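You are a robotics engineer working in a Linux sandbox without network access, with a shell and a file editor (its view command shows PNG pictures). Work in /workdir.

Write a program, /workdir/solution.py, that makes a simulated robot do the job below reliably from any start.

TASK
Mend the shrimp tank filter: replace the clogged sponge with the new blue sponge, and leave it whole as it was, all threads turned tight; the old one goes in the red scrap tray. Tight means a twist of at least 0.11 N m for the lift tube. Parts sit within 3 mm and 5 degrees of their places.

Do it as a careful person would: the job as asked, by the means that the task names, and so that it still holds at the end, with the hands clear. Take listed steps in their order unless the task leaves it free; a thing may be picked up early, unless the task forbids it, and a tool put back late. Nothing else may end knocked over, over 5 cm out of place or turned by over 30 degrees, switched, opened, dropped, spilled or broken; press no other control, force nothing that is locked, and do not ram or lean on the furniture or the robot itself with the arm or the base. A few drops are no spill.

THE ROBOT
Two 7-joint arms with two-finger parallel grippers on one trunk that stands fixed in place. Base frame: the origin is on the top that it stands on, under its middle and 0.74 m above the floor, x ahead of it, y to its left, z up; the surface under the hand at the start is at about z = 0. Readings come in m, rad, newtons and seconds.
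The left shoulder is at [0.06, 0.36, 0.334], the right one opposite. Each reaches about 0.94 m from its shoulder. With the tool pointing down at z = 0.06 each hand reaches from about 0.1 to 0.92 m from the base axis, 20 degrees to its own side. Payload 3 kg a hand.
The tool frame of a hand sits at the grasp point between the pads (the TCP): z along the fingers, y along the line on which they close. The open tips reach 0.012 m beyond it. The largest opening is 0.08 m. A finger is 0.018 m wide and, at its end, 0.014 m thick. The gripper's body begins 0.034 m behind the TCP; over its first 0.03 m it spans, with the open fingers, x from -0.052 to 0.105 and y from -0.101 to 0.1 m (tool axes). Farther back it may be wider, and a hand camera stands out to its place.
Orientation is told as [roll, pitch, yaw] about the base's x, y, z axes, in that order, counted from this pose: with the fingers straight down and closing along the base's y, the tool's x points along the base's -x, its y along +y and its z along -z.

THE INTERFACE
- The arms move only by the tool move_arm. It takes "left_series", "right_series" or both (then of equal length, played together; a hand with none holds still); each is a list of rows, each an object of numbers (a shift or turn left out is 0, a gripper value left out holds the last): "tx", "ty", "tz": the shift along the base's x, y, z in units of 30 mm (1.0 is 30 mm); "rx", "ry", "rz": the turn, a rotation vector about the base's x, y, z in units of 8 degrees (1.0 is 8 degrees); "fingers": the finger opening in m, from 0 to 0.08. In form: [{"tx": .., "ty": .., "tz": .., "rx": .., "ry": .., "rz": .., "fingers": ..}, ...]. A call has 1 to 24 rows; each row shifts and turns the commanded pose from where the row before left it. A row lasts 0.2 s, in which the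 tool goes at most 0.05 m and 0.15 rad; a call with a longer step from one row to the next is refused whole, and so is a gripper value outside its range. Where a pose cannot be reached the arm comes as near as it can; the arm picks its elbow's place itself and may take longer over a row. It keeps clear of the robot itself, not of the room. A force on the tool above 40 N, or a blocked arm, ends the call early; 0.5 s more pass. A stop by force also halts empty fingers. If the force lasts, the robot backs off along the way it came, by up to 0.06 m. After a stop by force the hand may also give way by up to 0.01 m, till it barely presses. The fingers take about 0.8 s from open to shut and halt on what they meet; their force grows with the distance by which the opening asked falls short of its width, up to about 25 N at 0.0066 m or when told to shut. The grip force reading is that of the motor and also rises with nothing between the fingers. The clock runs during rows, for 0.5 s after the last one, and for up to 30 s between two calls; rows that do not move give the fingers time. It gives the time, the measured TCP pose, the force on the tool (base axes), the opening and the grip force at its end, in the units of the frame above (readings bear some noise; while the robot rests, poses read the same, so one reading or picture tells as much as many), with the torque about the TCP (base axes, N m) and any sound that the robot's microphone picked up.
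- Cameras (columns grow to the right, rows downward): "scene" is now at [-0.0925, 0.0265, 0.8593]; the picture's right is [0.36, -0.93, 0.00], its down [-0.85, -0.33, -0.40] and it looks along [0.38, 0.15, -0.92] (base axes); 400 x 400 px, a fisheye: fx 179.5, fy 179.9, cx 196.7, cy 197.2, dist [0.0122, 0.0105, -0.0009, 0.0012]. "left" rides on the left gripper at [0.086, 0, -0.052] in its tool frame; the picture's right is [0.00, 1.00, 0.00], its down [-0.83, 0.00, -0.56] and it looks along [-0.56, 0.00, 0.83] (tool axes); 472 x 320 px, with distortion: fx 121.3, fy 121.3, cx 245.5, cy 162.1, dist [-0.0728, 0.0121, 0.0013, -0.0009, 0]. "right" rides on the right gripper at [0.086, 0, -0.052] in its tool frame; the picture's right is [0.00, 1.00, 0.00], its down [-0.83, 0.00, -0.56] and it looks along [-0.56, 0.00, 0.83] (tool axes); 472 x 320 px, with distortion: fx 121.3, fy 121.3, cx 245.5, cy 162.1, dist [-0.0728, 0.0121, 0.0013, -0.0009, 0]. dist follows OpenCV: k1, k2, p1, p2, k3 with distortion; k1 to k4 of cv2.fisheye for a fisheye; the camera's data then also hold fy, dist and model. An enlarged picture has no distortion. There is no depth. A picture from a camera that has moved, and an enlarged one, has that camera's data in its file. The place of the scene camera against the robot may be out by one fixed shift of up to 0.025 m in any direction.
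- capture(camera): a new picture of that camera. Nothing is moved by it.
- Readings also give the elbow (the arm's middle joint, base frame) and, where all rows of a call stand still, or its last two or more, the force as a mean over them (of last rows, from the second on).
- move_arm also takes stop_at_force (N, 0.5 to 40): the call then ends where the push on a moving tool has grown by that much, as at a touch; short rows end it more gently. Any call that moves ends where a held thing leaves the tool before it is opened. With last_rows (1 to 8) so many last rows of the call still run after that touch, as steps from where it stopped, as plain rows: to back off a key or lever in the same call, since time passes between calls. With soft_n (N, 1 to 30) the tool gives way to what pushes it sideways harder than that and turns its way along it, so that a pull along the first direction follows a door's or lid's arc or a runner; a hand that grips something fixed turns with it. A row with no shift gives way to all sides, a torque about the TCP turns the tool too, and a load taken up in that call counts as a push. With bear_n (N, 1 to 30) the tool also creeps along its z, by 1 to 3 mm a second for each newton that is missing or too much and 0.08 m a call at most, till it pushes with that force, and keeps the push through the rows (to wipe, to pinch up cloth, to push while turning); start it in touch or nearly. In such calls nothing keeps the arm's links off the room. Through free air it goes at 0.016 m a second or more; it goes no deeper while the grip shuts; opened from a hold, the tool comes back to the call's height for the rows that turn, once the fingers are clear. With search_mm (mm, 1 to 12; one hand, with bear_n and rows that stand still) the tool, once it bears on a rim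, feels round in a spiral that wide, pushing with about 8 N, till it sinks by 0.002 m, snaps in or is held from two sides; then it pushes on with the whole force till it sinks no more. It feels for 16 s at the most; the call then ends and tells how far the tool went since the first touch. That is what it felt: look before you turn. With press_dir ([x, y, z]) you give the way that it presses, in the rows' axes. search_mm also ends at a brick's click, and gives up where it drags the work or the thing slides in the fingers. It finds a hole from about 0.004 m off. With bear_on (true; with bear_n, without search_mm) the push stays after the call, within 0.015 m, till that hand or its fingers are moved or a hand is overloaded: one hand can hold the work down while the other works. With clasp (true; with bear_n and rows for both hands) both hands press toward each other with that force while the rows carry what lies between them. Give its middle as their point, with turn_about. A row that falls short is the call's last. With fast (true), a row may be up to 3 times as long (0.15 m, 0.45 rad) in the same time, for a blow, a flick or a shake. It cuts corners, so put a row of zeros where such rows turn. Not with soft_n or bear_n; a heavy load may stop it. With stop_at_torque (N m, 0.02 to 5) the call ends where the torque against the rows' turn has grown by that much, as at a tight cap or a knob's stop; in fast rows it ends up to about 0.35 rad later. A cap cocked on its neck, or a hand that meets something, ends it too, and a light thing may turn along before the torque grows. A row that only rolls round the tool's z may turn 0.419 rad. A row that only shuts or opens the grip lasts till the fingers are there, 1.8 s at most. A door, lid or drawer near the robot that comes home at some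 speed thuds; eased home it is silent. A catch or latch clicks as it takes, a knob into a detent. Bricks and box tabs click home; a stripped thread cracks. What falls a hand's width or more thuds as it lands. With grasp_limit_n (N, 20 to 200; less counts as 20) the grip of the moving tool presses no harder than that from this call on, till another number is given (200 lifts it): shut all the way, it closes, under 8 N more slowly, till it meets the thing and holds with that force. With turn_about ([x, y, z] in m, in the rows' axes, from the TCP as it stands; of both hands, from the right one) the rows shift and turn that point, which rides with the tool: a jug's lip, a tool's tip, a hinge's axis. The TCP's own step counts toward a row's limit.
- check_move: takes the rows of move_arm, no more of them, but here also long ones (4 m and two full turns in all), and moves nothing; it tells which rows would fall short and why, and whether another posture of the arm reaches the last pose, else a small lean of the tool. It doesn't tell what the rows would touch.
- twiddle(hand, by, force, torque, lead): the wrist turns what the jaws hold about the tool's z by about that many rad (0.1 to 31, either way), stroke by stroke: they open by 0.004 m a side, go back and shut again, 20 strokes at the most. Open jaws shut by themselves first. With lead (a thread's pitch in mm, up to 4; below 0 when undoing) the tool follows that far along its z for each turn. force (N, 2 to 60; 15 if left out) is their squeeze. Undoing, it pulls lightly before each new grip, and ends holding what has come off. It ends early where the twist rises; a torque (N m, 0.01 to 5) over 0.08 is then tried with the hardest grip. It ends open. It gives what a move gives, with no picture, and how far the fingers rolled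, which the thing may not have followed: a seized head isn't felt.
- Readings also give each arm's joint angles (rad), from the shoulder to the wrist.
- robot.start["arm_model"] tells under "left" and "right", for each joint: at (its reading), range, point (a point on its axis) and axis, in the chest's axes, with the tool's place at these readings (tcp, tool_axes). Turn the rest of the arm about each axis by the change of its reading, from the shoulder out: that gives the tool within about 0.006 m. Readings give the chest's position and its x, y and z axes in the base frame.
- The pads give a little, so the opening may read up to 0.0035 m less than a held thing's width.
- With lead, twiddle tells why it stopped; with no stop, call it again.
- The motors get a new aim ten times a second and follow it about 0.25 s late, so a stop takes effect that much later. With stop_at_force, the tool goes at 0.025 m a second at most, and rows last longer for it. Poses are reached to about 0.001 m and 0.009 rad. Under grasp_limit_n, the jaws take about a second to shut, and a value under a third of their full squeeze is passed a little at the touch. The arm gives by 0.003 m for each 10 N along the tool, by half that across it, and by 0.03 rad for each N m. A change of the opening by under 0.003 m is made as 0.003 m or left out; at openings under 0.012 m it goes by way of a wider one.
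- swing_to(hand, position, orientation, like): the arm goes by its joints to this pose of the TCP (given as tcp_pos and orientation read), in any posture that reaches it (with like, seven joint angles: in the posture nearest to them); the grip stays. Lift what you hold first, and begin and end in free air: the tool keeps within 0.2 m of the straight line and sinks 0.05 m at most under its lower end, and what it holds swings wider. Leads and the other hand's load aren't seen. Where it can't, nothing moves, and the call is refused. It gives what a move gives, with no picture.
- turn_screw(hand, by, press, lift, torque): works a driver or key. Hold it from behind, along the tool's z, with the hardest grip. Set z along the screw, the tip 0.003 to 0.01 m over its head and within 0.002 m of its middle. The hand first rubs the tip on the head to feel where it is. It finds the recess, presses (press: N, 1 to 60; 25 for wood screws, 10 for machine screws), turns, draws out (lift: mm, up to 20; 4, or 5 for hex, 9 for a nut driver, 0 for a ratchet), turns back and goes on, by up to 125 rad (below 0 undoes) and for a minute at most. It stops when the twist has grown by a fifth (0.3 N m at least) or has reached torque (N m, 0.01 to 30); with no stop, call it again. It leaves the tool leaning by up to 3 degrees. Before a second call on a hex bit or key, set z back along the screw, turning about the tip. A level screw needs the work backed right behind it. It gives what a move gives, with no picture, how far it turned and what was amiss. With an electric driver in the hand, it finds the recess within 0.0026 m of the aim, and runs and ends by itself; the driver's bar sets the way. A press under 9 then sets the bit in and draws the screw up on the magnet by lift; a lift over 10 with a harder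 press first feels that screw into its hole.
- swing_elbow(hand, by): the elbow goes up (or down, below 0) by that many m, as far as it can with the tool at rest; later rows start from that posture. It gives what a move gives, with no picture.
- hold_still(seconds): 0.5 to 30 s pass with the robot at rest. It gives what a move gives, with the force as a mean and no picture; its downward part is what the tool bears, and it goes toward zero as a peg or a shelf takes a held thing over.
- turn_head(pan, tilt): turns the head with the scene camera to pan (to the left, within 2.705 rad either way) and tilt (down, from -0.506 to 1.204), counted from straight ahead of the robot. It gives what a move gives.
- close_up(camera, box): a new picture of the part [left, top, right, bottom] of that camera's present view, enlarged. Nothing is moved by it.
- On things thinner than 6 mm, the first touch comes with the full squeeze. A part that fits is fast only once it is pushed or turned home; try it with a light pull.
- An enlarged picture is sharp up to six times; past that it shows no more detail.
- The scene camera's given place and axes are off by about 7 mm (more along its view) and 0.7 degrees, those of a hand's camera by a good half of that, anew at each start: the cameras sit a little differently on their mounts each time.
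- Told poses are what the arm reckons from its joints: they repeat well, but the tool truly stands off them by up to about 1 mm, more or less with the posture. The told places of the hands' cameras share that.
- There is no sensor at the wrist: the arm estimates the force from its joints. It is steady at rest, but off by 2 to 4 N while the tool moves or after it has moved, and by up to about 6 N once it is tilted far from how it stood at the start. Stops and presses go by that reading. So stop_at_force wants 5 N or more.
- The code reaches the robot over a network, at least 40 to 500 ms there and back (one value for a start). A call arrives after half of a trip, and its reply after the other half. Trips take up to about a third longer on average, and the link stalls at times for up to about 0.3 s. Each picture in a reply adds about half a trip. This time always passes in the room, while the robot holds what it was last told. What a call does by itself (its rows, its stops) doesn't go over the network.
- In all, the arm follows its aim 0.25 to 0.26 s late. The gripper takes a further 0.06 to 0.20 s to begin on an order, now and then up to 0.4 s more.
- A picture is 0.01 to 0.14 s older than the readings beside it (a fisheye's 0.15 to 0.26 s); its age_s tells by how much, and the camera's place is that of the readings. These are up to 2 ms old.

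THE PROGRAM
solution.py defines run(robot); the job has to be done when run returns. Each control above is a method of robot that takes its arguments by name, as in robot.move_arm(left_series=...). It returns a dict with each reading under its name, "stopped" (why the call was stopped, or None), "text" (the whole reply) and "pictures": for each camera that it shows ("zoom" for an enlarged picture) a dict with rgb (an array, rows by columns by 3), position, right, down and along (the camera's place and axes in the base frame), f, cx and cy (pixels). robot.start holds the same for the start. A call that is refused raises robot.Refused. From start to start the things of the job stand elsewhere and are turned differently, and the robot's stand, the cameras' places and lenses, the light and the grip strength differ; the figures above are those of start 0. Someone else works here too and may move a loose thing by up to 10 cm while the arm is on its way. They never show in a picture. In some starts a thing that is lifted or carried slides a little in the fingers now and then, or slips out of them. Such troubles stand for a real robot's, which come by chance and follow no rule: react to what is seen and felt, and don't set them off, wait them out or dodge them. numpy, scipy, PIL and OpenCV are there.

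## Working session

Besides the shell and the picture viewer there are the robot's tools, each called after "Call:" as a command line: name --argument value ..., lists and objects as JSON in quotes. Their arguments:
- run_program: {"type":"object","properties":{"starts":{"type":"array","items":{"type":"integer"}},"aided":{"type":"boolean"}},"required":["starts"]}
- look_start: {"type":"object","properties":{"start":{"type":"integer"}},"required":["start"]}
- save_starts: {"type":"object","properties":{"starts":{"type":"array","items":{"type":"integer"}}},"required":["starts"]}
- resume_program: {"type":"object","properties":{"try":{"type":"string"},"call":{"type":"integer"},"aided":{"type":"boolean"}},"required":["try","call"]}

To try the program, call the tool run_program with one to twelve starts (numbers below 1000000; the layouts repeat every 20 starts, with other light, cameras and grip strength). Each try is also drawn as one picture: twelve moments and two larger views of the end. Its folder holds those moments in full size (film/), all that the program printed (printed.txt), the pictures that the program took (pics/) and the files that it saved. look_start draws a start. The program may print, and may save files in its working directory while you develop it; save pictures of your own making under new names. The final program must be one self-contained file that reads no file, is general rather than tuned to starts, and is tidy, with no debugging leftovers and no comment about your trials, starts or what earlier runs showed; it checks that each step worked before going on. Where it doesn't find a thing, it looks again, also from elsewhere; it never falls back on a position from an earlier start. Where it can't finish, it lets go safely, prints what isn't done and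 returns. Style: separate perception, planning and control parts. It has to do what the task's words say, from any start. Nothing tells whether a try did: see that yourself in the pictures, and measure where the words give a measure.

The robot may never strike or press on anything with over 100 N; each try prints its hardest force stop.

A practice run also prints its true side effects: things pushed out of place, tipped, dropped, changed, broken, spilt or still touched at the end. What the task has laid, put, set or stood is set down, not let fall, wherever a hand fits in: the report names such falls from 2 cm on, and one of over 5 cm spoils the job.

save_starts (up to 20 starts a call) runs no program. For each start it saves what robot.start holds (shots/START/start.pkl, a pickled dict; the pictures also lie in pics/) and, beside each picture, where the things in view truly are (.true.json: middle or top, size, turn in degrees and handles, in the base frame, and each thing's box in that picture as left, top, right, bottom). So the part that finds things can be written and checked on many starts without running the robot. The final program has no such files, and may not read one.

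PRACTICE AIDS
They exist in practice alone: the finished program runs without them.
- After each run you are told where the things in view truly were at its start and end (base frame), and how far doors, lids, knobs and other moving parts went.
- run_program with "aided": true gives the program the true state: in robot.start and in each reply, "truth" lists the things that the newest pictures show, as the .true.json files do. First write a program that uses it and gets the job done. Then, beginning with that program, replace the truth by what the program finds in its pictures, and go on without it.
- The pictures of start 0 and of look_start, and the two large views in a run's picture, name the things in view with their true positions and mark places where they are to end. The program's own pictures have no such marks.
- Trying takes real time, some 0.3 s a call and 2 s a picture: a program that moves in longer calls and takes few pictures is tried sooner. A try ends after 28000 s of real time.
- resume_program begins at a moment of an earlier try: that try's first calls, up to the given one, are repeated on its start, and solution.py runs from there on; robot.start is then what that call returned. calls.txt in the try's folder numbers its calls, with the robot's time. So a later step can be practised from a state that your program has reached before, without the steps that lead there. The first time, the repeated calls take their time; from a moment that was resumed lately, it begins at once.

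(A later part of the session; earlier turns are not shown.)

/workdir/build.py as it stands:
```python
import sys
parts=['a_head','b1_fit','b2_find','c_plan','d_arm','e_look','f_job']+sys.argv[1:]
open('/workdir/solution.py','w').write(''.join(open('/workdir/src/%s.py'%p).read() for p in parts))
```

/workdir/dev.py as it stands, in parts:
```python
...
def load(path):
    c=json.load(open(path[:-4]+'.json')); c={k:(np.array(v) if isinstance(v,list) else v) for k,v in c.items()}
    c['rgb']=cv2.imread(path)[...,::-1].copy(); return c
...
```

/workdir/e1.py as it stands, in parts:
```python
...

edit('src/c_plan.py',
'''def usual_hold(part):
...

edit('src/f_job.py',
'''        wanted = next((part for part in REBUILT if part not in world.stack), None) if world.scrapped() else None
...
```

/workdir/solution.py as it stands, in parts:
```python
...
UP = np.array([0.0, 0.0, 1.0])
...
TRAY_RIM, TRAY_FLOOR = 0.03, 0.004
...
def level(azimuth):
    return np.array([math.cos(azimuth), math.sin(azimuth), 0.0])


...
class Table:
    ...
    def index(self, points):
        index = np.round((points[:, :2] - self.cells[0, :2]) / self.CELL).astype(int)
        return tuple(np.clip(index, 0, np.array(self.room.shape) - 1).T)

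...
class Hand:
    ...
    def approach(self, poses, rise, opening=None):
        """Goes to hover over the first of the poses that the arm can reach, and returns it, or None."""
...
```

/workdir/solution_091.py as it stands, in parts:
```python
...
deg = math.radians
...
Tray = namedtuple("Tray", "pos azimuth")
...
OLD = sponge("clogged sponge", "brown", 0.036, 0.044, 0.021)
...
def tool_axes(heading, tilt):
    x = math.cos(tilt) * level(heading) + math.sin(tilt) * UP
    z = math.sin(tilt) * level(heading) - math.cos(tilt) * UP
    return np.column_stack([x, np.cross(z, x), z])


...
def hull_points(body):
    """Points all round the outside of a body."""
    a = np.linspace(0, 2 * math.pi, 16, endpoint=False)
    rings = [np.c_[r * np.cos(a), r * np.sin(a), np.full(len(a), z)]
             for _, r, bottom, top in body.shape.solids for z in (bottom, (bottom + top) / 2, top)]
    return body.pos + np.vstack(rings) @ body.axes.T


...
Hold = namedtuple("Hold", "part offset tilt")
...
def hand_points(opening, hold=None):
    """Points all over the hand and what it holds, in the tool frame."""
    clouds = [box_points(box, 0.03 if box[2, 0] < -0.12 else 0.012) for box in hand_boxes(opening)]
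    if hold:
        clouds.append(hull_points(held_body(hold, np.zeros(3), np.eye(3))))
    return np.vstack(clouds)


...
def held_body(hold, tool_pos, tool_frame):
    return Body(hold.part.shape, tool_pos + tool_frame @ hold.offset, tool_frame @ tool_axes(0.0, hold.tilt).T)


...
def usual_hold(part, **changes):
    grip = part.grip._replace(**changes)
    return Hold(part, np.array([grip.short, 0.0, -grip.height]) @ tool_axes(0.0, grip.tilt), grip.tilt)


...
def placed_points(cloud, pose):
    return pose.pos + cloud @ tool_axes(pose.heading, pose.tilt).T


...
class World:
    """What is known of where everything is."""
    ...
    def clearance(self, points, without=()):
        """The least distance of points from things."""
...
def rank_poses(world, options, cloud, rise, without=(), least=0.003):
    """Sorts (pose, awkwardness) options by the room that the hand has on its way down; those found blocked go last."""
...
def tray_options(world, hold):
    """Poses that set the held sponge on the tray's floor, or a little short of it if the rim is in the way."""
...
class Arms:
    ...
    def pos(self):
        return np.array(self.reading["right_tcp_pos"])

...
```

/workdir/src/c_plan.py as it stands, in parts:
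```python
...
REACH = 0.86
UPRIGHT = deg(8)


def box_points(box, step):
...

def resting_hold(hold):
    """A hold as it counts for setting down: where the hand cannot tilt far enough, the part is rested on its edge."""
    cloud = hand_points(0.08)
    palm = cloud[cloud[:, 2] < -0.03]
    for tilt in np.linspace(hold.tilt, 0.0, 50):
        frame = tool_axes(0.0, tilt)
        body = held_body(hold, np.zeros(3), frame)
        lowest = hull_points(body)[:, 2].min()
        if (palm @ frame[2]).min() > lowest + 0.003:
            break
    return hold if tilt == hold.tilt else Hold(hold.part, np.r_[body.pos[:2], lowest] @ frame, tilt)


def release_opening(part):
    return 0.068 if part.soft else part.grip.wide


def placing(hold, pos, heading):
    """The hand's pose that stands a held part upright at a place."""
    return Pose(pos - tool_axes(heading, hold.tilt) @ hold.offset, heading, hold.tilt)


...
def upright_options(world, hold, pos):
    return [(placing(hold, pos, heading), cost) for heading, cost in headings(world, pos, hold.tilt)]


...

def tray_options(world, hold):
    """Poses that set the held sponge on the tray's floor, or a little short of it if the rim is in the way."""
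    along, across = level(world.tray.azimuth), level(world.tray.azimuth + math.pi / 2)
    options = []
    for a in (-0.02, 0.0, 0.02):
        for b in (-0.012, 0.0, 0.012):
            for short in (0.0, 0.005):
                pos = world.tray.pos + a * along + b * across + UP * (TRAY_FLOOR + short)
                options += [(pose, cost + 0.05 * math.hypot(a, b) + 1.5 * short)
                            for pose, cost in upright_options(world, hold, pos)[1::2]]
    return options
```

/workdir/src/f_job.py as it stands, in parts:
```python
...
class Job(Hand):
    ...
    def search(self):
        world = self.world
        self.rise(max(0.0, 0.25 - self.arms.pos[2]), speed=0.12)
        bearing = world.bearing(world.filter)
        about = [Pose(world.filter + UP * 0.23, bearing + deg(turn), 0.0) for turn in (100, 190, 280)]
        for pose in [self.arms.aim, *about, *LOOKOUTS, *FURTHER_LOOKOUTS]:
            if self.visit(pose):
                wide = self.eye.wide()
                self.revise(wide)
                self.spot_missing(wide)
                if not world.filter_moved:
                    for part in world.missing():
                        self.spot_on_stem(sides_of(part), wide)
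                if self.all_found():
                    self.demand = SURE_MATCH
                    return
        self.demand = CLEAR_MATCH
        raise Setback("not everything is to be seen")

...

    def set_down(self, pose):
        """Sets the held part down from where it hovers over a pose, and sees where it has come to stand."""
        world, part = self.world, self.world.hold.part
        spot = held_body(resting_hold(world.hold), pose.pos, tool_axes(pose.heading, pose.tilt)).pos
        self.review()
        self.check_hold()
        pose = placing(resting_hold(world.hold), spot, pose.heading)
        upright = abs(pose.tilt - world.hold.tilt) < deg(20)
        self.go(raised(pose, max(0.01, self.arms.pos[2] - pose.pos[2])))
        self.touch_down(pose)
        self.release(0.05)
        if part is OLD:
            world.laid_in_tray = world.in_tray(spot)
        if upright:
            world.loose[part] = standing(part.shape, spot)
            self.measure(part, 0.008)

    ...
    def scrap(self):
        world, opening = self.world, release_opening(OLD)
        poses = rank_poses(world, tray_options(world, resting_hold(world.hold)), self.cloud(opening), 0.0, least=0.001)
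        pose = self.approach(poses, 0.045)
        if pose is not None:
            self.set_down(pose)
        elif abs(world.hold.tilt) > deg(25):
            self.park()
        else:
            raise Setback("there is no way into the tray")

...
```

View /workdir/wides.png

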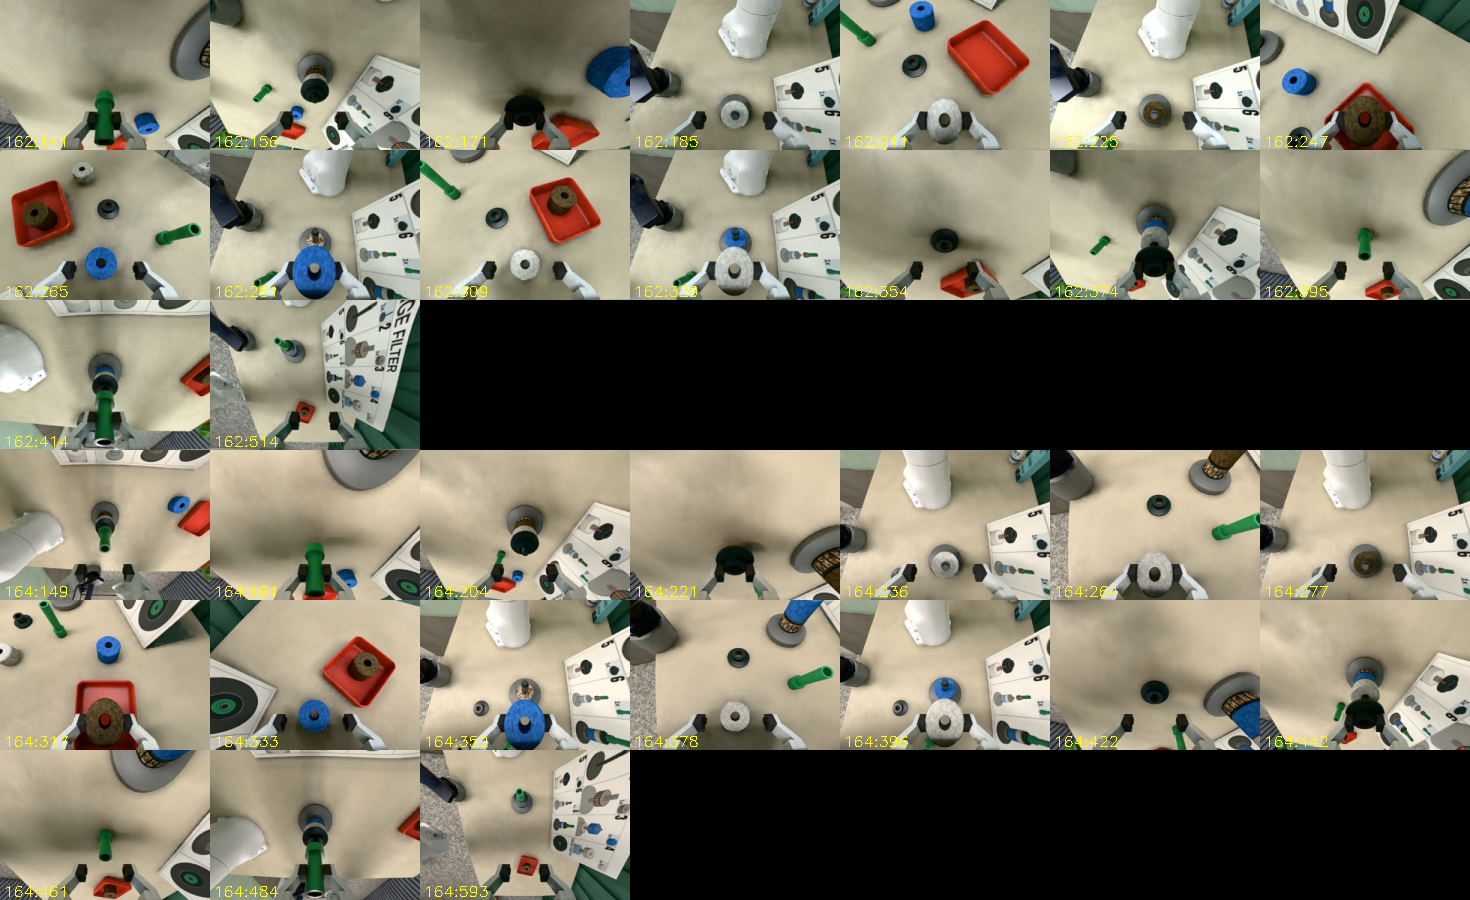

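```bash
cd /workdir && sed -n 217,232p runs/104_start162/calls.txt | tr '\n' ';'; echo; grep -h -A8 "== scrap" runs/090_start*/trace.txt runs/087_start*/trace.txt | grep -E "check_hold|approach|STOP" | cut -c1-170; python3 - <<'EOF'
import sys; sys.path.insert(0,'/workdir')
import pickle
from solution_091 import *
w = World(pickle.load(open('/workdir/shots/156/start.pkl','rb')))
w.tray = Tray(np.array([0.517,-0.101,0]), deg(-53))
def rest(hold, gap):
    cloud = hand_points(0.08); palm = cloud[cloud[:, 2] < -0.03]
    for tilt in np.linspace(hold.tilt, 0.0, 50):
        frame = tool_axes(0.0, tilt); body = held_body(hold, np.zeros(3), frame); lowest = hull_points(body)[:, 2].min()
        if (palm @ frame[2]).min() > lowest + gap: break
    return hold if tilt == hold.tilt else Hold(hold.part, np.r_[body.pos[:2], lowest] @ frame, tilt)
for height in (0.019,0.021,0.025,0.030):
    hold = usual_hold(OLD, height=height)
    for gap in (0.003, 0.040, 0.045, 0.05):
        r = rest(hold, gap); cloud = hand_points(0.068, hold)
        p = rank_poses(w, tray_options(w, r), cloud, 0.0, least=0.001)[0]
        print(height, gap, 'tilt %.0f z %.4f head %.0f' % (math.degrees(r.tilt), p.pos[2], math.degrees(p.heading-w.tray.azimuth)), 'room mm at .068/.080: %.1f %.1f' % tuple(1000*w.clearance(placed_points(hand_points(o, hold), p)) for o in (0.068,0.08)), np.round(1000*(held_body(r,p.pos,tool_axes(p.heading,p.tilt)).pos-w.tray.pos)))
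EOF
```

```text
217 227.8 s move_arm;218 229.9 s move_arm;219 230.0 s capture;220 230.1 s close_up;221 231.1 s move_arm;222 231.8 s move_arm;223 234.3 s move_arm;224 236.9 s move_arm;225 238.1 s move_arm;226 239.5 s hold_still;227 239.5 s check_move;228 241.5 s move_arm;229 241.5 s close_up;230 241.8 s check_move;231 244.4 s move_arm;232 249.7 s move_arm;
 395  382.0  approach rel 110 tilt 45 at [454.9   5.3  29.5]
 397  382.0  check_hold clogged sponge d[-0.3  0.  -5.1] tilt 45.1 op 0.0449 f3.2 err [ 0.7 -0.1 -0.4] tilt 0/4
 406  394.9  approach rel 80 tilt 45 at [253.3 124.6  21. ]
 349  351.9  approach rel 110 tilt 45 at [452.5   4.7  28.1]
 351  351.9  check_hold clogged sponge d[-0.4  0.  -2.8] tilt 44.9 op 0.0464 f3.0 err [ 0.3  0.4 -1.3] tilt 0/4
 360  364.8  approach rel 80 tilt 45 at [260.3 117.9  21. ]
 259  259.5  approach rel 70 tilt 45 at [498.  172.2  32.4]
 261  259.5  check_hold clogged sponge d[-0.8  0.  -3.7] tilt 45.0 op 0.0458 f3.1 err [-0.  -0.2 -2. ] tilt 0/4
 274  279.7  approach rel 180 tilt 45 at [223.5 167.9  21. ]
 450  450.7  approach rel 110 tilt 45 at [453.3   5.1  28. ]
 452  450.7  check_hold clogged sponge d[-1.4  0.  -3.7] tilt 44.7 op 0.0458 f2.8 err [ 0.1 -1.1 -0.2] tilt 0/3
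 461  462.1  approach rel 80 tilt 45 at [268.2 118.5  21. ]
 257  269.3  approach rel 70 tilt 45 at [536.2  85.5  31.5]
 259  269.3  check_hold clogged sponge d[-1.1  0.  -6.3] tilt 45.0 op 0.0469 f2.3 err [ 0.4 -0.2 -0.8] tilt 0/6
 268  280.4  approach rel 120 tilt 45 at [331.1  51.7  21. ]
 262  287.0  approach rel 110 tilt 45 at [373.1 -86.   28.1]
 264  287.0  check_hold clogged sponge d[-1.4  0.  -3.2] tilt 45.0 op 0.0472 f2.2 err [ 0.  -0.7 -1.1] tilt 0/1
 267  291.9  STOP move_arm {'stop_at_force': 6} stopped in row 5 (right hand): the force on the tool changed by as muc [0.3734, -0.0861, 0.0308] [-0.2, 1.7, -2.3]
 273  298.4  approach rel 70 tilt 45 at [348.8 120.   21. ]
 267  327.9  approach rel 70 tilt 45 at [391.2 -63.6  35.7]
 269  327.9  check_hold clogged sponge d[ -0.9   0.  -11. ] tilt 45.0 op 0.0472 f2.5 err [ 0.9 -0.2 -0.6] tilt 0/1
 278  341.4  approach rel 140 tilt 45 at [419.  112.3  21. ]
 309  321.5  approach rel 90 tilt 52 at [534.1 153.7  33.5]
 311  321.5  check_hold clogged sponge d[-2.1  0.  -3.8] tilt 52.0 op 0.0446 f3.5 err [-0.7  0.2 -0.2] tilt 0/0
 324  340.2  approach rel 190 tilt 45 at [236.  163.7  21. ]
0.019 0.003 tilt 45 z 0.0230 head 273 room mm at .068/.080: 2.0 -2.1 [0. 0. 4.]
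0.019 0.04 tilt 29 z 0.0297 head 233 room mm at .068/.080: 8.1 4.6 [0. 0. 4.]
0.019 0.045 tilt 27 z 0.0309 head 233 room mm at .068/.080: 9.7 6.4 [0. 0. 4.]
0.019 0.05 tilt 23 z 0.0323 head 233 room mm at .068/.080: 12.0 8.4 [0. 0. 4.]
0.021 0.003 tilt 45 z 0.0250 head 273 room mm at .068/.080: 2.3 -2.1 [0. 0. 4.]
0.021 0.04 tilt 31 z 0.0308 head 233 room mm at .068/.080: 8.2 5.0 [0. 0. 4.]
0.021 0.045 tilt 28 z 0.0324 head 233 room mm at .068/.080: 10.6 7.5 [0. 0. 4.]
0.021 0.05 tilt 25 z 0.0335 head 233 room mm at .068/.080: 11.8 8.2 [0. 0. 4.]
0.025 0.003 tilt 45 z 0.0290 head 133 room mm at .068/.080: 1.7 -2.3 [10.  7.  4.]
0.025 0.04 tilt 33 z 0.0339 head 233 room mm at .068/.080: 9.7 7.2 [0. 0. 4.]
0.025 0.045 tilt 30 z 0.0351 head 233 room mm at .068/.080: 11.8 8.5 [0. 0. 4.]
0.025 0.05 tilt 27 z 0.0365 head 233 room mm at .068/.080: 11.2 7.5 [0. 0. 4.]
0.03 0.003 tilt 45 z 0.0340 head 155 room mm at .068/.080: 3.3 2.2 [-12.  16.   4.]
0.03 0.04 tilt 36 z 0.0376 head 133 room mm at .068/.080: 9.9 7.3 [0. 0. 4.]
0.03 0.045 tilt 33 z 0.0388 head 233 room mm at .068/.080: 12.6 9.1 [0. 0. 4.]
0.03 0.05 tilt 30 z 0.0399 head 253 room mm at .068/.080: 13.3 8.9 [0. 0. 4.]
```

```bash
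cd /workdir && python3 - <<'EOF'
def sub(p, *pairs):
    s=open(p).read()
    for old,new in pairs:
        assert s.count(old)==1, old
        s=s.replace(old,new)
    open(p,'w').write(s)
s=open('src/c_plan.py').read()
sub('src/c_plan.py',
('''def resting_hold(hold):
    """A hold as it counts for setting down: where the hand cannot tilt far enough, the part is rested on its edge."""
''','''def resting_hold(hold, gap=TABLE_GAP):
    """A hold as it counts for setting down: to keep the palm a gap over the floor, the part may rest on its edge."""
'''),
('> lowest + 0.003:','> lowest + gap:'),
('UPRIGHT = deg(8)\n','UPRIGHT = deg(8)\nTABLE_GAP, TRAY_GAP = 0.003, 0.045\n'),
(s[s.index('def tray_options'):], '''def tray_options(world, hold):
    """Poses that set the held sponge on the tray's floor, at its middle if that can be."""
    along, across = level(world.tray.azimuth), level(world.tray.azimuth + math.pi / 2)
    options = []
    for a in (-0.02, 0.0, 0.02):
        for b in (-0.012, 0.0, 0.012):
            pos = world.tray.pos + a * along + b * across + UP * TRAY_FLOOR
            options += [(pose, cost + 0.2 * math.hypot(a, b)) for pose, cost in upright_options(world, hold, pos)[1::2]]
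    return options
'''))
sub('src/f_job.py',
('def set_down(self, pose):','def set_down(self, pose, gap=TABLE_GAP):'),
('held_body(resting_hold(world.hold), pose.pos','held_body(resting_hold(world.hold, gap), pose.pos'),
('placing(resting_hold(world.hold), spot','placing(resting_hold(world.hold, gap), spot'),
('world.hold.tilt) < deg(20)','world.hold.tilt) < deg(28)'),
('''        world, opening = self.world, release_opening(OLD)
        poses = rank_poses(world, tray_options(world, resting_hold(world.hold)), self.cloud(opening), 0.0, least=0.001)
        pose = self.approach(poses, 0.045)
        if pose is not None:
            self.set_down(pose)
''','''        world = self.world
        options = tray_options(world, resting_hold(world.hold, TRAY_GAP))
        pose = self.approach(rank_poses(world, options, self.cloud(release_opening(OLD)), 0.0), 0.045)
        if pose is not None:
            self.set_down(pose, TRAY_GAP)
'''))
EOF
awk 'length>120{print FILENAME": "FNR}' src/[a-f]*.py; diff src_bak_ctx11/c_plan.py src/c_plan.py; python3 build.py z_dev && python3 -c "import solution"
```

```text
12a13
> TABLE_GAP, TRAY_GAP = 0.003, 0.045
63,64c64,65
< def resting_hold(hold):
<     """A hold as it counts for setting down: where the hand cannot tilt far enough, the part is rested on its edge."""
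---
> def resting_hold(hold, gap=TABLE_GAP):
>     """A hold as it counts for setting down: to keep the palm a gap over the floor, the part may rest on its edge."""
71c72
<         if (palm @ frame[2]).min() > lowest + 0.003:
---
>         if (palm @ frame[2]).min() > lowest + gap:
365c366
<     """Poses that set the held sponge on the tray's floor, or a little short of it if the rim is in the way."""
---
>     """Poses that set the held sponge on the tray's floor, at its middle if that can be."""
370,373c371,372
<             for short in (0.0, 0.005):
<                 pos = world.tray.pos + a * along + b * across + UP * (TRAY_FLOOR + short)
<                 options += [(pose, cost + 0.05 * math.hypot(a, b) + 1.5 * short)
<                             for pose, cost in upright_options(world, hold, pos)[1::2]]
---
>             pos = world.tray.pos + a * along + b * across + UP * TRAY_FLOOR
>             options += [(pose, cost + 0.2 * math.hypot(a, b)) for pose, cost in upright_options(world, hold, pos)[1::2]]
```

Call:
run_program --starts '[162,164,169,148,140,175,157,150]' --aided true

```text
start 162: the program ran to its end; ended at 542 s after 501 calls; force stops 0; side effects: none; picture: runs/105_start162/film.png
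truly, at the start (base frame, m): sponge filter foot middle [0.234, 0.142, 0.068], turned -55.0 degrees; filter stone basket middle [0.234, 0.142, 0.032], turned -55.0 degrees; blue sponge middle [0.373, 0.008, 0.018], turned 37.0 degrees; white sponge middle [0.234, 0.142, 0.093], turned -55.0 degrees; filter top plate middle [0.234, 0.142, 0.114], turned -55.0 degrees; lift tube middle [0.234, 0.142, 0.157], turned -55.0 degrees; clogged sponge middle [0.234, 0.142, 0.062], turned -55.0 degrees; filter scrap top [0.517, -0.101, 0.004], turned -53.0 degrees; sponge filter leaflet middle [0.458, 0.272, 0.133], turned -38.0 degrees; red scrap tray middle [0.517, -0.101, 0.015], turned -53.0 degrees
truly, at the end (base frame, m): sponge filter foot middle [0.228, 0.137, 0.068], turned -50.0 degrees; filter stone basket middle [0.228, 0.138, 0.032], turned -50.0 degrees; blue sponge middle [0.228, 0.138, 0.062], turned -88.0 degrees; white sponge middle [0.228, 0.138, 0.093], turned -45.0 degrees; filter top plate middle [0.228, 0.137, 0.114], turned 4.0 degrees; lift tube middle [0.228, 0.137, 0.157], turned -49.0 degrees; clogged sponge middle [0.511, -0.1, 0.022], turned 9.0 degrees; filter scrap top [0.517, -0.101, 0.004], turned -53.0 degrees; sponge filter leaflet middle [0.458, 0.272, 0.133], turned -38.0 degrees; red scrap tray middle [0.517, -0.101, 0.015], turned -53.0 degrees
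undone [] |

start 164: the program ran to its end; ended at 771 s after 569 calls; force stops 0; side effects: none; picture: runs/105_start164/film.png
truly, at the start (base frame, m): sponge filter foot middle [0.293, 0.216, 0.068], turned -38.0 degrees; filter stone basket middle [0.293, 0.216, 0.032], turned -38.0 degrees; blue sponge middle [0.533, 0.074, 0.018], turned -41.0 degrees; white sponge middle [0.293, 0.216, 0.093], turned -38.0 degrees; filter top plate middle [0.293, 0.216, 0.114], turned -38.0 degrees; lift tube middle [0.293, 0.216, 0.157], turned -38.0 degrees; clogged sponge middle [0.293, 0.216, 0.062], turned -38.0 degrees; filter scrap top [0.6, -0.061, 0.004], turned -61.0 degrees; sponge filter leaflet middle [0.52, 0.353, 0.133], turned -42.0 degrees; red scrap tray middle [0.6, -0.061, 0.015], turned -61.0 degrees
truly, at the end (base frame, m): sponge filter foot middle [0.291, 0.207, 0.068], turned -33.0 degrees; filter stone basket middle [0.291, 0.206, 0.032], turned -33.0 degrees; blue sponge middle [0.291, 0.206, 0.062], turned 113.0 degrees; white sponge middle [0.291, 0.206, 0.093], turned -25.0 degrees; filter top plate middle [0.291, 0.206, 0.114], turned -32.0 degrees; lift tube middle [0.291, 0.207, 0.157], turned -19.0 degrees; clogged sponge middle [0.595, -0.061, 0.022], turned 11.0 degrees; filter scrap top [0.6, -0.061, 0.004], turned -61.0 degrees; sponge filter leaflet middle [0.52, 0.353, 0.133], turned -42.0 degrees; red scrap tray middle [0.6, -0.061, 0.015], turned -61.0 degrees
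undone [] | take@268:the clogged sponge has slipped from

start 169: the program ran to its end; ended at 564 s after 497 calls; force stops 0; side effects: none; picture: runs/105_start169/film.png
truly, at the start (base frame, m): sponge filter foot middle [0.262, 0.288, 0.068], turned -70.0 degrees; filter stone basket middle [0.262, 0.288, 0.032], turned -70.0 degrees; blue sponge middle [0.344, 0.126, 0.018], turned 167.0 degrees; white sponge middle [0.262, 0.288, 0.093], turned -70.0 degrees; filter top plate middle [0.262, 0.288, 0.114], turned -70.0 degrees; lift tube middle [0.262, 0.288, 0.157], turned -70.0 degrees; clogged sponge middle [0.262, 0.288, 0.062], turned -70.0 degrees; filter scrap top [0.374, -0.089, 0.004], turned 54.0 degrees; sponge filter leaflet middle [0.437, 0.411, 0.133], turned -50.0 degrees; red scrap tray middle [0.374, -0.089, 0.015], turned 54.0 degrees
truly, at the end (base frame, m): sponge filter foot middle [0.259, 0.284, 0.068], turned -76.0 degrees; filter stone basket middle [0.258, 0.283, 0.032], turned -76.0 degrees; blue sponge middle [0.258, 0.284, 0.062], turned -29.0 degrees; white sponge middle [0.258, 0.284, 0.093], turned -74.0 degrees; filter top plate middle [0.258, 0.283, 0.114], turned -54.0 degrees; lift tube middle [0.259, 0.284, 0.157], turned -26.0 degrees; clogged sponge middle [0.372, -0.088, 0.022], turned -103.0 degrees; filter scrap top [0.373, -0.086, 0.004], turned 54.0 degrees; sponge filter leaflet middle [0.437, 0.411, 0.133], turned -50.0 degrees; red scrap tray middle [0.373, -0.086, 0.015], turned 54.0 degrees
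undone [] | take@243:something has been moved

start 148: the program ran to its end; ended at 680 s after 497 calls; force stops 0; side effects: none; picture: runs/105_start148/film.png
truly, at the start (base frame, m): sponge filter foot middle [0.219, 0.206, 0.068], turned 11.0 degrees; filter stone basket middle [0.219, 0.206, 0.032], turned 11.0 degrees; blue sponge middle [0.467, 0.112, 0.018], turned -144.0 degrees; white sponge middle [0.219, 0.206, 0.093], turned 11.0 degrees; filter top plate middle [0.219, 0.206, 0.114], turned 11.0 degrees; lift tube middle [0.219, 0.206, 0.157], turned 11.0 degrees; clogged sponge middle [0.219, 0.206, 0.062], turned 11.0 degrees; filter scrap top [0.616, 0.135, 0.004], turned -40.0 degrees; sponge filter leaflet middle [0.405, 0.493, 0.133], turned -50.0 degrees; red scrap tray middle [0.616, 0.135, 0.015], turned -40.0 degrees
truly, at the end (base frame, m): sponge filter foot middle [0.214, 0.207, 0.068], turned 1.0 degrees; filter stone basket middle [0.214, 0.207, 0.032], turned 1.0 degrees; blue sponge middle [0.214, 0.207, 0.062], turned 33.0 degrees; white sponge middle [0.214, 0.207, 0.093], turned 5.0 degrees; filter top plate middle [0.214, 0.208, 0.114], turned 1.0 degrees; lift tube middle [0.214, 0.207, 0.157], turned 50.0 degrees; clogged sponge middle [0.611, 0.136, 0.022], turned -47.0 degrees; filter scrap top [0.616, 0.135, 0.004], turned -40.0 degrees; red scrap tray middle [0.616, 0.135, 0.015], turned -40.0 degrees
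undone [] |

start 140: the program ran to its end; ended at 641 s after 479 calls; force stops 0; side effects: none; picture: runs/105_start140/film.png
truly, at the start (base frame, m): sponge filter foot middle [0.201, 0.237, 0.068], turned 25.0 degrees; filter stone basket middle [0.201, 0.237, 0.032], turned 25.0 degrees; blue sponge middle [0.133, 0.1, 0.018], turned 23.0 degrees; white sponge middle [0.201, 0.237, 0.093], turned 25.0 degrees; filter top plate middle [0.201, 0.237, 0.114], turned 25.0 degrees; lift tube middle [0.201, 0.237, 0.157], turned 25.0 degrees; clogged sponge middle [0.201, 0.237, 0.062], turned 25.0 degrees; filter scrap top [0.315, 0.014, 0.004], turned -9.0 degrees; sponge filter leaflet middle [0.329, 0.453, 0.133], turned -43.0 degrees; red scrap tray middle [0.315, 0.014, 0.015], turned -9.0 degrees
truly, at the end (base frame, m): sponge filter foot middle [0.197, 0.232, 0.068], turned 28.0 degrees; filter stone basket middle [0.196, 0.232, 0.032], turned 28.0 degrees; blue sponge middle [0.196, 0.232, 0.062], turned 25.0 degrees; white sponge middle [0.197, 0.232, 0.093], turned 26.0 degrees; filter top plate middle [0.196, 0.232, 0.114], turned 28.0 degrees; lift tube middle [0.197, 0.232, 0.157], turned 76.0 degrees; clogged sponge middle [0.314, 0.015, 0.022], turned -18.0 degrees; filter scrap top [0.315, 0.015, 0.004], turned -9.0 degrees; red scrap tray middle [0.315, 0.015, 0.015], turned -9.0 degrees; sponge filter leaflet middle [0.329, 0.453, 0.133], turned -43.0 degrees
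undone [] |

start 175: the program ran to its end; ended at 597 s after 543 calls; force stops 0; side effects: none; picture: runs/105_start175/film.png
truly, at the start (base frame, m): sponge filter foot middle [0.371, 0.301, 0.068], turned -90.0 degrees; filter stone basket middle [0.371, 0.301, 0.032], turned -90.0 degrees; blue sponge middle [0.233, 0.159, 0.018], turned 28.0 degrees; white sponge middle [0.371, 0.301, 0.093], turned -90.0 degrees; filter top plate middle [0.371, 0.301, 0.114], turned -90.0 degrees; lift tube middle [0.371, 0.301, 0.157], turned -90.0 degrees; clogged sponge middle [0.371, 0.301, 0.062], turned -90.0 degrees; filter scrap top [0.516, 0.166, 0.004], turned -26.0 degrees; sponge filter leaflet middle [0.474, 0.505, 0.133], turned -46.0 degrees; red scrap tray middle [0.516, 0.166, 0.015], turned -26.0 degrees
truly, at the end (base frame, m): sponge filter foot middle [0.362, 0.297, 0.068], turned -89.0 degrees; filter stone basket middle [0.362, 0.297, 0.032], turned -89.0 degrees; blue sponge middle [0.362, 0.298, 0.062], turned -100.0 degrees; white sponge middle [0.362, 0.297, 0.093], turned -84.0 degrees; filter top plate middle [0.362, 0.296, 0.114], turned -88.0 degrees; lift tube middle [0.362, 0.297, 0.157], turned -55.0 degrees; clogged sponge middle [0.513, 0.168, 0.022], turned -126.0 degrees; filter scrap top [0.516, 0.166, 0.004], turned -26.0 degrees; red scrap tray middle [0.516, 0.166, 0.015], turned -26.0 degrees
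undone [] | take@192:the white sponge has slipped from th

start 157: the program ran to its end; ended at 585 s after 500 calls; force stops 0; side effects: none; picture: runs/105_start157/film.png
truly, at the start (base frame, m): sponge filter foot middle [0.272, 0.189, 0.068], turned 13.0 degrees; filter stone basket middle [0.272, 0.189, 0.032], turned 13.0 degrees; blue sponge middle [0.327, -0.006, 0.018], turned 128.0 degrees; white sponge middle [0.272, 0.189, 0.093], turned 13.0 degrees; filter top plate middle [0.272, 0.189, 0.114], turned 13.0 degrees; lift tube middle [0.272, 0.189, 0.157], turned 13.0 degrees; clogged sponge middle [0.272, 0.189, 0.062], turned 13.0 degrees; filter scrap top [0.541, 0.192, 0.004], turned 40.0 degrees; sponge filter leaflet middle [0.393, 0.463, 0.133], turned -44.0 degrees; red scrap tray middle [0.541, 0.192, 0.015], turned 40.0 degrees
truly, at the end (base frame, m): sponge filter foot middle [0.27, 0.188, 0.068], turned 14.0 degrees; filter stone basket middle [0.27, 0.188, 0.032], turned 12.0 degrees; blue sponge middle [0.27, 0.188, 0.062], turned 174.0 degrees; white sponge middle [0.27, 0.188, 0.093], turned 18.0 degrees; filter top plate middle [0.27, 0.188, 0.114], turned 16.0 degrees; lift tube middle [0.27, 0.188, 0.157], turned 64.0 degrees; clogged sponge middle [0.538, 0.195, 0.022], turned -70.0 degrees; filter scrap top [0.541, 0.193, 0.004], turned 40.0 degrees; red scrap tray middle [0.541, 0.193, 0.015], turned 40.0 degrees; sponge filter leaflet middle [0.393, 0.463, 0.133], turned -44.0 degrees
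undone [] | take@180:the white sponge has slipped from th

start 150: the program ran to its end; ended at 659 s after 568 calls; force stops 0; side effects: none; picture: runs/105_start150/film.png
truly, at the start (base frame, m): sponge filter foot middle [0.291, 0.142, 0.068], turned -5.0 degrees; filter stone basket middle [0.291, 0.142, 0.032], turned -5.0 degrees; blue sponge middle [0.441, 0.052, 0.018], turned 44.0 degrees; white sponge middle [0.291, 0.142, 0.093], turned -5.0 degrees; filter top plate middle [0.291, 0.142, 0.114], turned -5.0 degrees; lift tube middle [0.291, 0.142, 0.157], turned -5.0 degrees; clogged sponge middle [0.291, 0.142, 0.062], turned -5.0 degrees; filter scrap top [0.422, -0.125, 0.004], turned -73.0 degrees; sponge filter leaflet middle [0.409, 0.404, 0.133], turned -55.0 degrees; red scrap tray middle [0.422, -0.125, 0.015], turned -73.0 degrees
truly, at the end (base frame, m): sponge filter foot middle [0.289, 0.139, 0.068], turned -7.0 degrees; filter stone basket middle [0.289, 0.139, 0.032], turned -7.0 degrees; blue sponge middle [0.289, 0.14, 0.062], turned 55.0 degrees; white sponge middle [0.289, 0.14, 0.093], turned -35.0 degrees; filter top plate middle [0.289, 0.139, 0.114], turned 2.0 degrees; lift tube middle [0.289, 0.139, 0.157], turned 24.0 degrees; clogged sponge middle [0.418, -0.122, 0.022], turned 17.0 degrees; filter scrap top [0.422, -0.125, 0.004], turned -73.0 degrees; sponge filter leaflet middle [0.409, 0.404, 0.133], turned -55.0 degrees; red scrap tray middle [0.422, -0.125, 0.015], turned -73.0 degrees
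undone [] | mount@402:the lift tube has slipped from the
```

```bash
cd /workdir; for s in 169 162 164 148 140 175 157 150; do echo "## $s"; awk '/== scrap/{f=1} f{print} /== take blue/{if(f)exit}' runs/105_start$s/trace.txt | grep -v fit_held | cut -c1-190; done; grep -E "survey|calibrate" runs/105_start169/trace.txt | cut -c1-200; grep -B6 -A10 "has been moved" runs/105_start169/trace.txt | cut -c1-160 | head -n 24
```

```text
## 169
 223  242.6 == scrap clogged sponge
 227  250.8  approach rel 70 tilt 30 at [371.  -87.5  36.1]
 229  250.8  check_hold clogged sponge d[ 2.4  0.  -4.8] tilt 45.1 op 0.0457 f3.4 err [-0.9  1.1  0.3] tilt 14/22
 238  261.3  match_part clogged sponge score 0.86 err [-0.4  0.9 -0. ] tilt 0/0
 238  261.3 == take blue sponge 
## 162
 231  240.0 == scrap clogged sponge
 235  247.7  approach rel 170 tilt 35 at [ 508.3 -101.5   40.2]
 237  247.7  check_hold clogged sponge d[ -3.5   0.  -11.7] tilt 44.9 op 0.0464 f2.3 err [ 0.7 -0.  -0.8] tilt 10/4
 244  255.9  match_part clogged sponge score 0.89 err [ 0.2  0.5 -0. ] tilt 0/0
 244  255.9 == take blue sponge 
## 164
 302  389.9 == scrap clogged sponge
 306  399.6  approach rel 150 tilt 34 at [596.9 -61.   39.6]
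 308  399.6  check_hold clogged sponge d[ -2.1   0.  -10.3] tilt 53.6 op 0.0452 f2.9 err [ 0.7  0.4 -0. ] tilt 19/19
 316  410.8  match_part clogged sponge score 0.89 err [ 0.4 -0.2 -0. ] tilt 0/0
 316  410.8 == take blue sponge 
## 148
 223  288.5 == scrap clogged sponge
 227  297.9  approach rel 50 tilt 29 at [614.4 135.9  33.8]
 229  297.9  check_hold clogged sponge d[-1.8  0.  -1.6] tilt 53.5 op 0.0468 f2.8 err [-0.5 -0.4 -1.5] tilt 25/25
 236  307.9  match_part clogged sponge score 0.85 err [-0.4  0.9 -0. ] tilt 0/0
 236  307.9 == take blue sponge 
## 140
 236  299.2 == scrap clogged sponge
 240  307.1  approach rel 50 tilt 33 at [313.4  15.5  38.8]
 242  307.1  check_hold clogged sponge d[-0.4  0.  -9.4] tilt 45.0 op 0.0453 f3.0 err [ 0.4 -0.6  0. ] tilt 12/16
 249  317.4  match_part clogged sponge score 0.82 err [-0.5 -0.   0. ] tilt 0/0
 249  317.4 == take blue sponge 
## 175
 261  270.3 == scrap clogged sponge
 265  276.4  approach rel 50 tilt 30 at [513.2 170.4  34.7]
 267  276.4  check_hold clogged sponge d[-0.4  0.  -4.3] tilt 44.9 op 0.0450 f3.8 err [-0.2 -0.3 -1.4] tilt 14/17
 275  285.6  match_part clogged sponge score 0.87 err [-0.2  0.5 -0. ] tilt 0/0
 275  285.6 == take blue sponge 
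## 157
 249  276.4 == scrap clogged sponge
 253  283.6  approach rel 50 tilt 31 at [539.2 193.7  35.9]
 255  283.6  check_hold clogged sponge d[ 0.6  0.  -4.5] tilt 45.0 op 0.0451 f3.1 err [ 0.9 -0.1 -0.3] tilt 14/19
 262  292.7  match_part clogged sponge score 0.83 err [ 0.7 -0.4 -0. ] tilt 0/0
 262  292.7 == take blue sponge 
## 150
 210  244.7 == scrap clogged sponge
 214  252.6  approach rel 130 tilt 29 at [ 419.6 -123.    33.6]
 216  252.6  check_hold clogged sponge d[-1.7  0.  -2.7] tilt 53.1 op 0.0470 f2.3 err [-0.2  0.2 -0.5] tilt 24/23
 223  261.8  match_part clogged sponge score 0.83 err [-0.4  0.1 -0. ] tilt 0/0
 223  261.8 == take blue sponge 
   0    0.0 == survey 
  17   17.8 survey ferr [ 2.5 -6.5] y-70 tray [-0.1 -1.8] far 3
  17   17.8 == calibrate 
  56   37.6 calibrate [ 1.2 -3.3 -6. ] [-0.01, 0.07, 0.3] ferr [ 0.5 -0.1] y-70 range [100. 340.]
 229  250.8   fit_held 0.89 lean 20.4 
 229  250.8  check_hold clogged sponge d[ 2.4  0.  -4.8] tilt 45.1 op 0.0457 f3.4 err [-0.9  1.1  0.3] tilt 14/22
 238  261.3  match_part clogged sponge score 0.86 err [-0.4  0.9 -0. ] tilt 0/0
 238  261.3 == take blue sponge 
 240  264.9  approach rel 130 tilt 45 at [349.3 121.8  21. ]
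 243  265.9    match_part blue sponge score 0.93 err [0.5 0.2 0. ] tilt 0/0
 243  265.9  !! Setback('something has been moved')
 243  265.9 PRINT Setback: something has been moved.
 243  265.9 == back_off 
 246  268.9 == search 
 251  271.3   match_part blue sponge score 0.92 err [ 0.2 -0.2 -0. ] tilt 0/0
 251  271.3 == take blue sponge 
 253  277.0  approach rel 280 tilt 45 at [403.5 118.1  21. ]
 256  277.8  match_part blue sponge score 0.96 err [ 0.3  0.4 -0. ] tilt 0/0
 261  283.2  match_part blue sponge score 0.94 err [ 0.3  0.5 -0. ] tilt 0/0
 263  285.5  STOP move_arm {} stopped in row 1 (right hand): the held thing left the tool; the comma [0.4035, 0.1189, 0.0263] [1.5, -1.8, 0.6]
 264  285.5   fit_held 0.92 lean 0.6 
 264  285.5  check_hold blue sponge d[-0.3  0.  -0.4] tilt 44.9 op 0.0460 f1.6 err [-0.1  0.7 -0.1] tilt 0/0
```

```bash
cd /workdir && python3 - <<'EOF'
import pickle
L=pickle.load(open('runs/105_start169/log.pkl','rb')); last=None
for e in L:
    t=e['truth'].get('red scrap tray'); b=e['truth'].get('blue sponge')
    k=t and (tuple(t['centre']),t['yaw'])
    if k!=last or 225<e['n']<245: print(e['n'],e['tag'],k,b and b['centre'],'red scrap tray' in e['fresh']); last=k
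EOF
sed -n 227,240p runs/105_start169/calls.txt | tr '\n' ';'
```

```text
5 survey ((0.374, -0.089, 0.015), 54.0) [0.344, 0.126, 0.018] True
228 scrap/review ((0.374, -0.089, 0.015), 54.0) [0.344, 0.126, 0.018] True
229 scrap/check_hold ((0.374, -0.089, 0.015), 54.0) [0.344, 0.126, 0.018] True
238 scrap/match_part ((0.373, -0.086, 0.015), 54.0) [0.344, 0.126, 0.018] True
242 take/review ((0.373, -0.086, 0.015), 54.0) [0.406, 0.117, 0.018] True
243 take/review/spot_part/match_part ((0.373, -0.086, 0.015), 54.0) [0.406, 0.117, 0.018] True
227 250.8 s move_arm;228 250.9 s capture;229 251.1 s close_up;230 252.0 s move_arm;231 252.8 s move_arm;232 253.6 s move_arm;233 255.8 s move_arm;234 258.0 s move_arm;235 259.2 s move_arm;236 259.3 s check_move;237 261.3 s move_arm;238 261.4 s close_up;239 261.7 s check_move;240 264.9 s move_arm;
```

```bash
cd /workdir && python3 build.py && cp solution.py solution_106.py && python3 -c "import solution" && (python3 -m pyflakes solution.py 2>&1 | head -n 3)
```

```text
python3.13: No module named pyflakes
```

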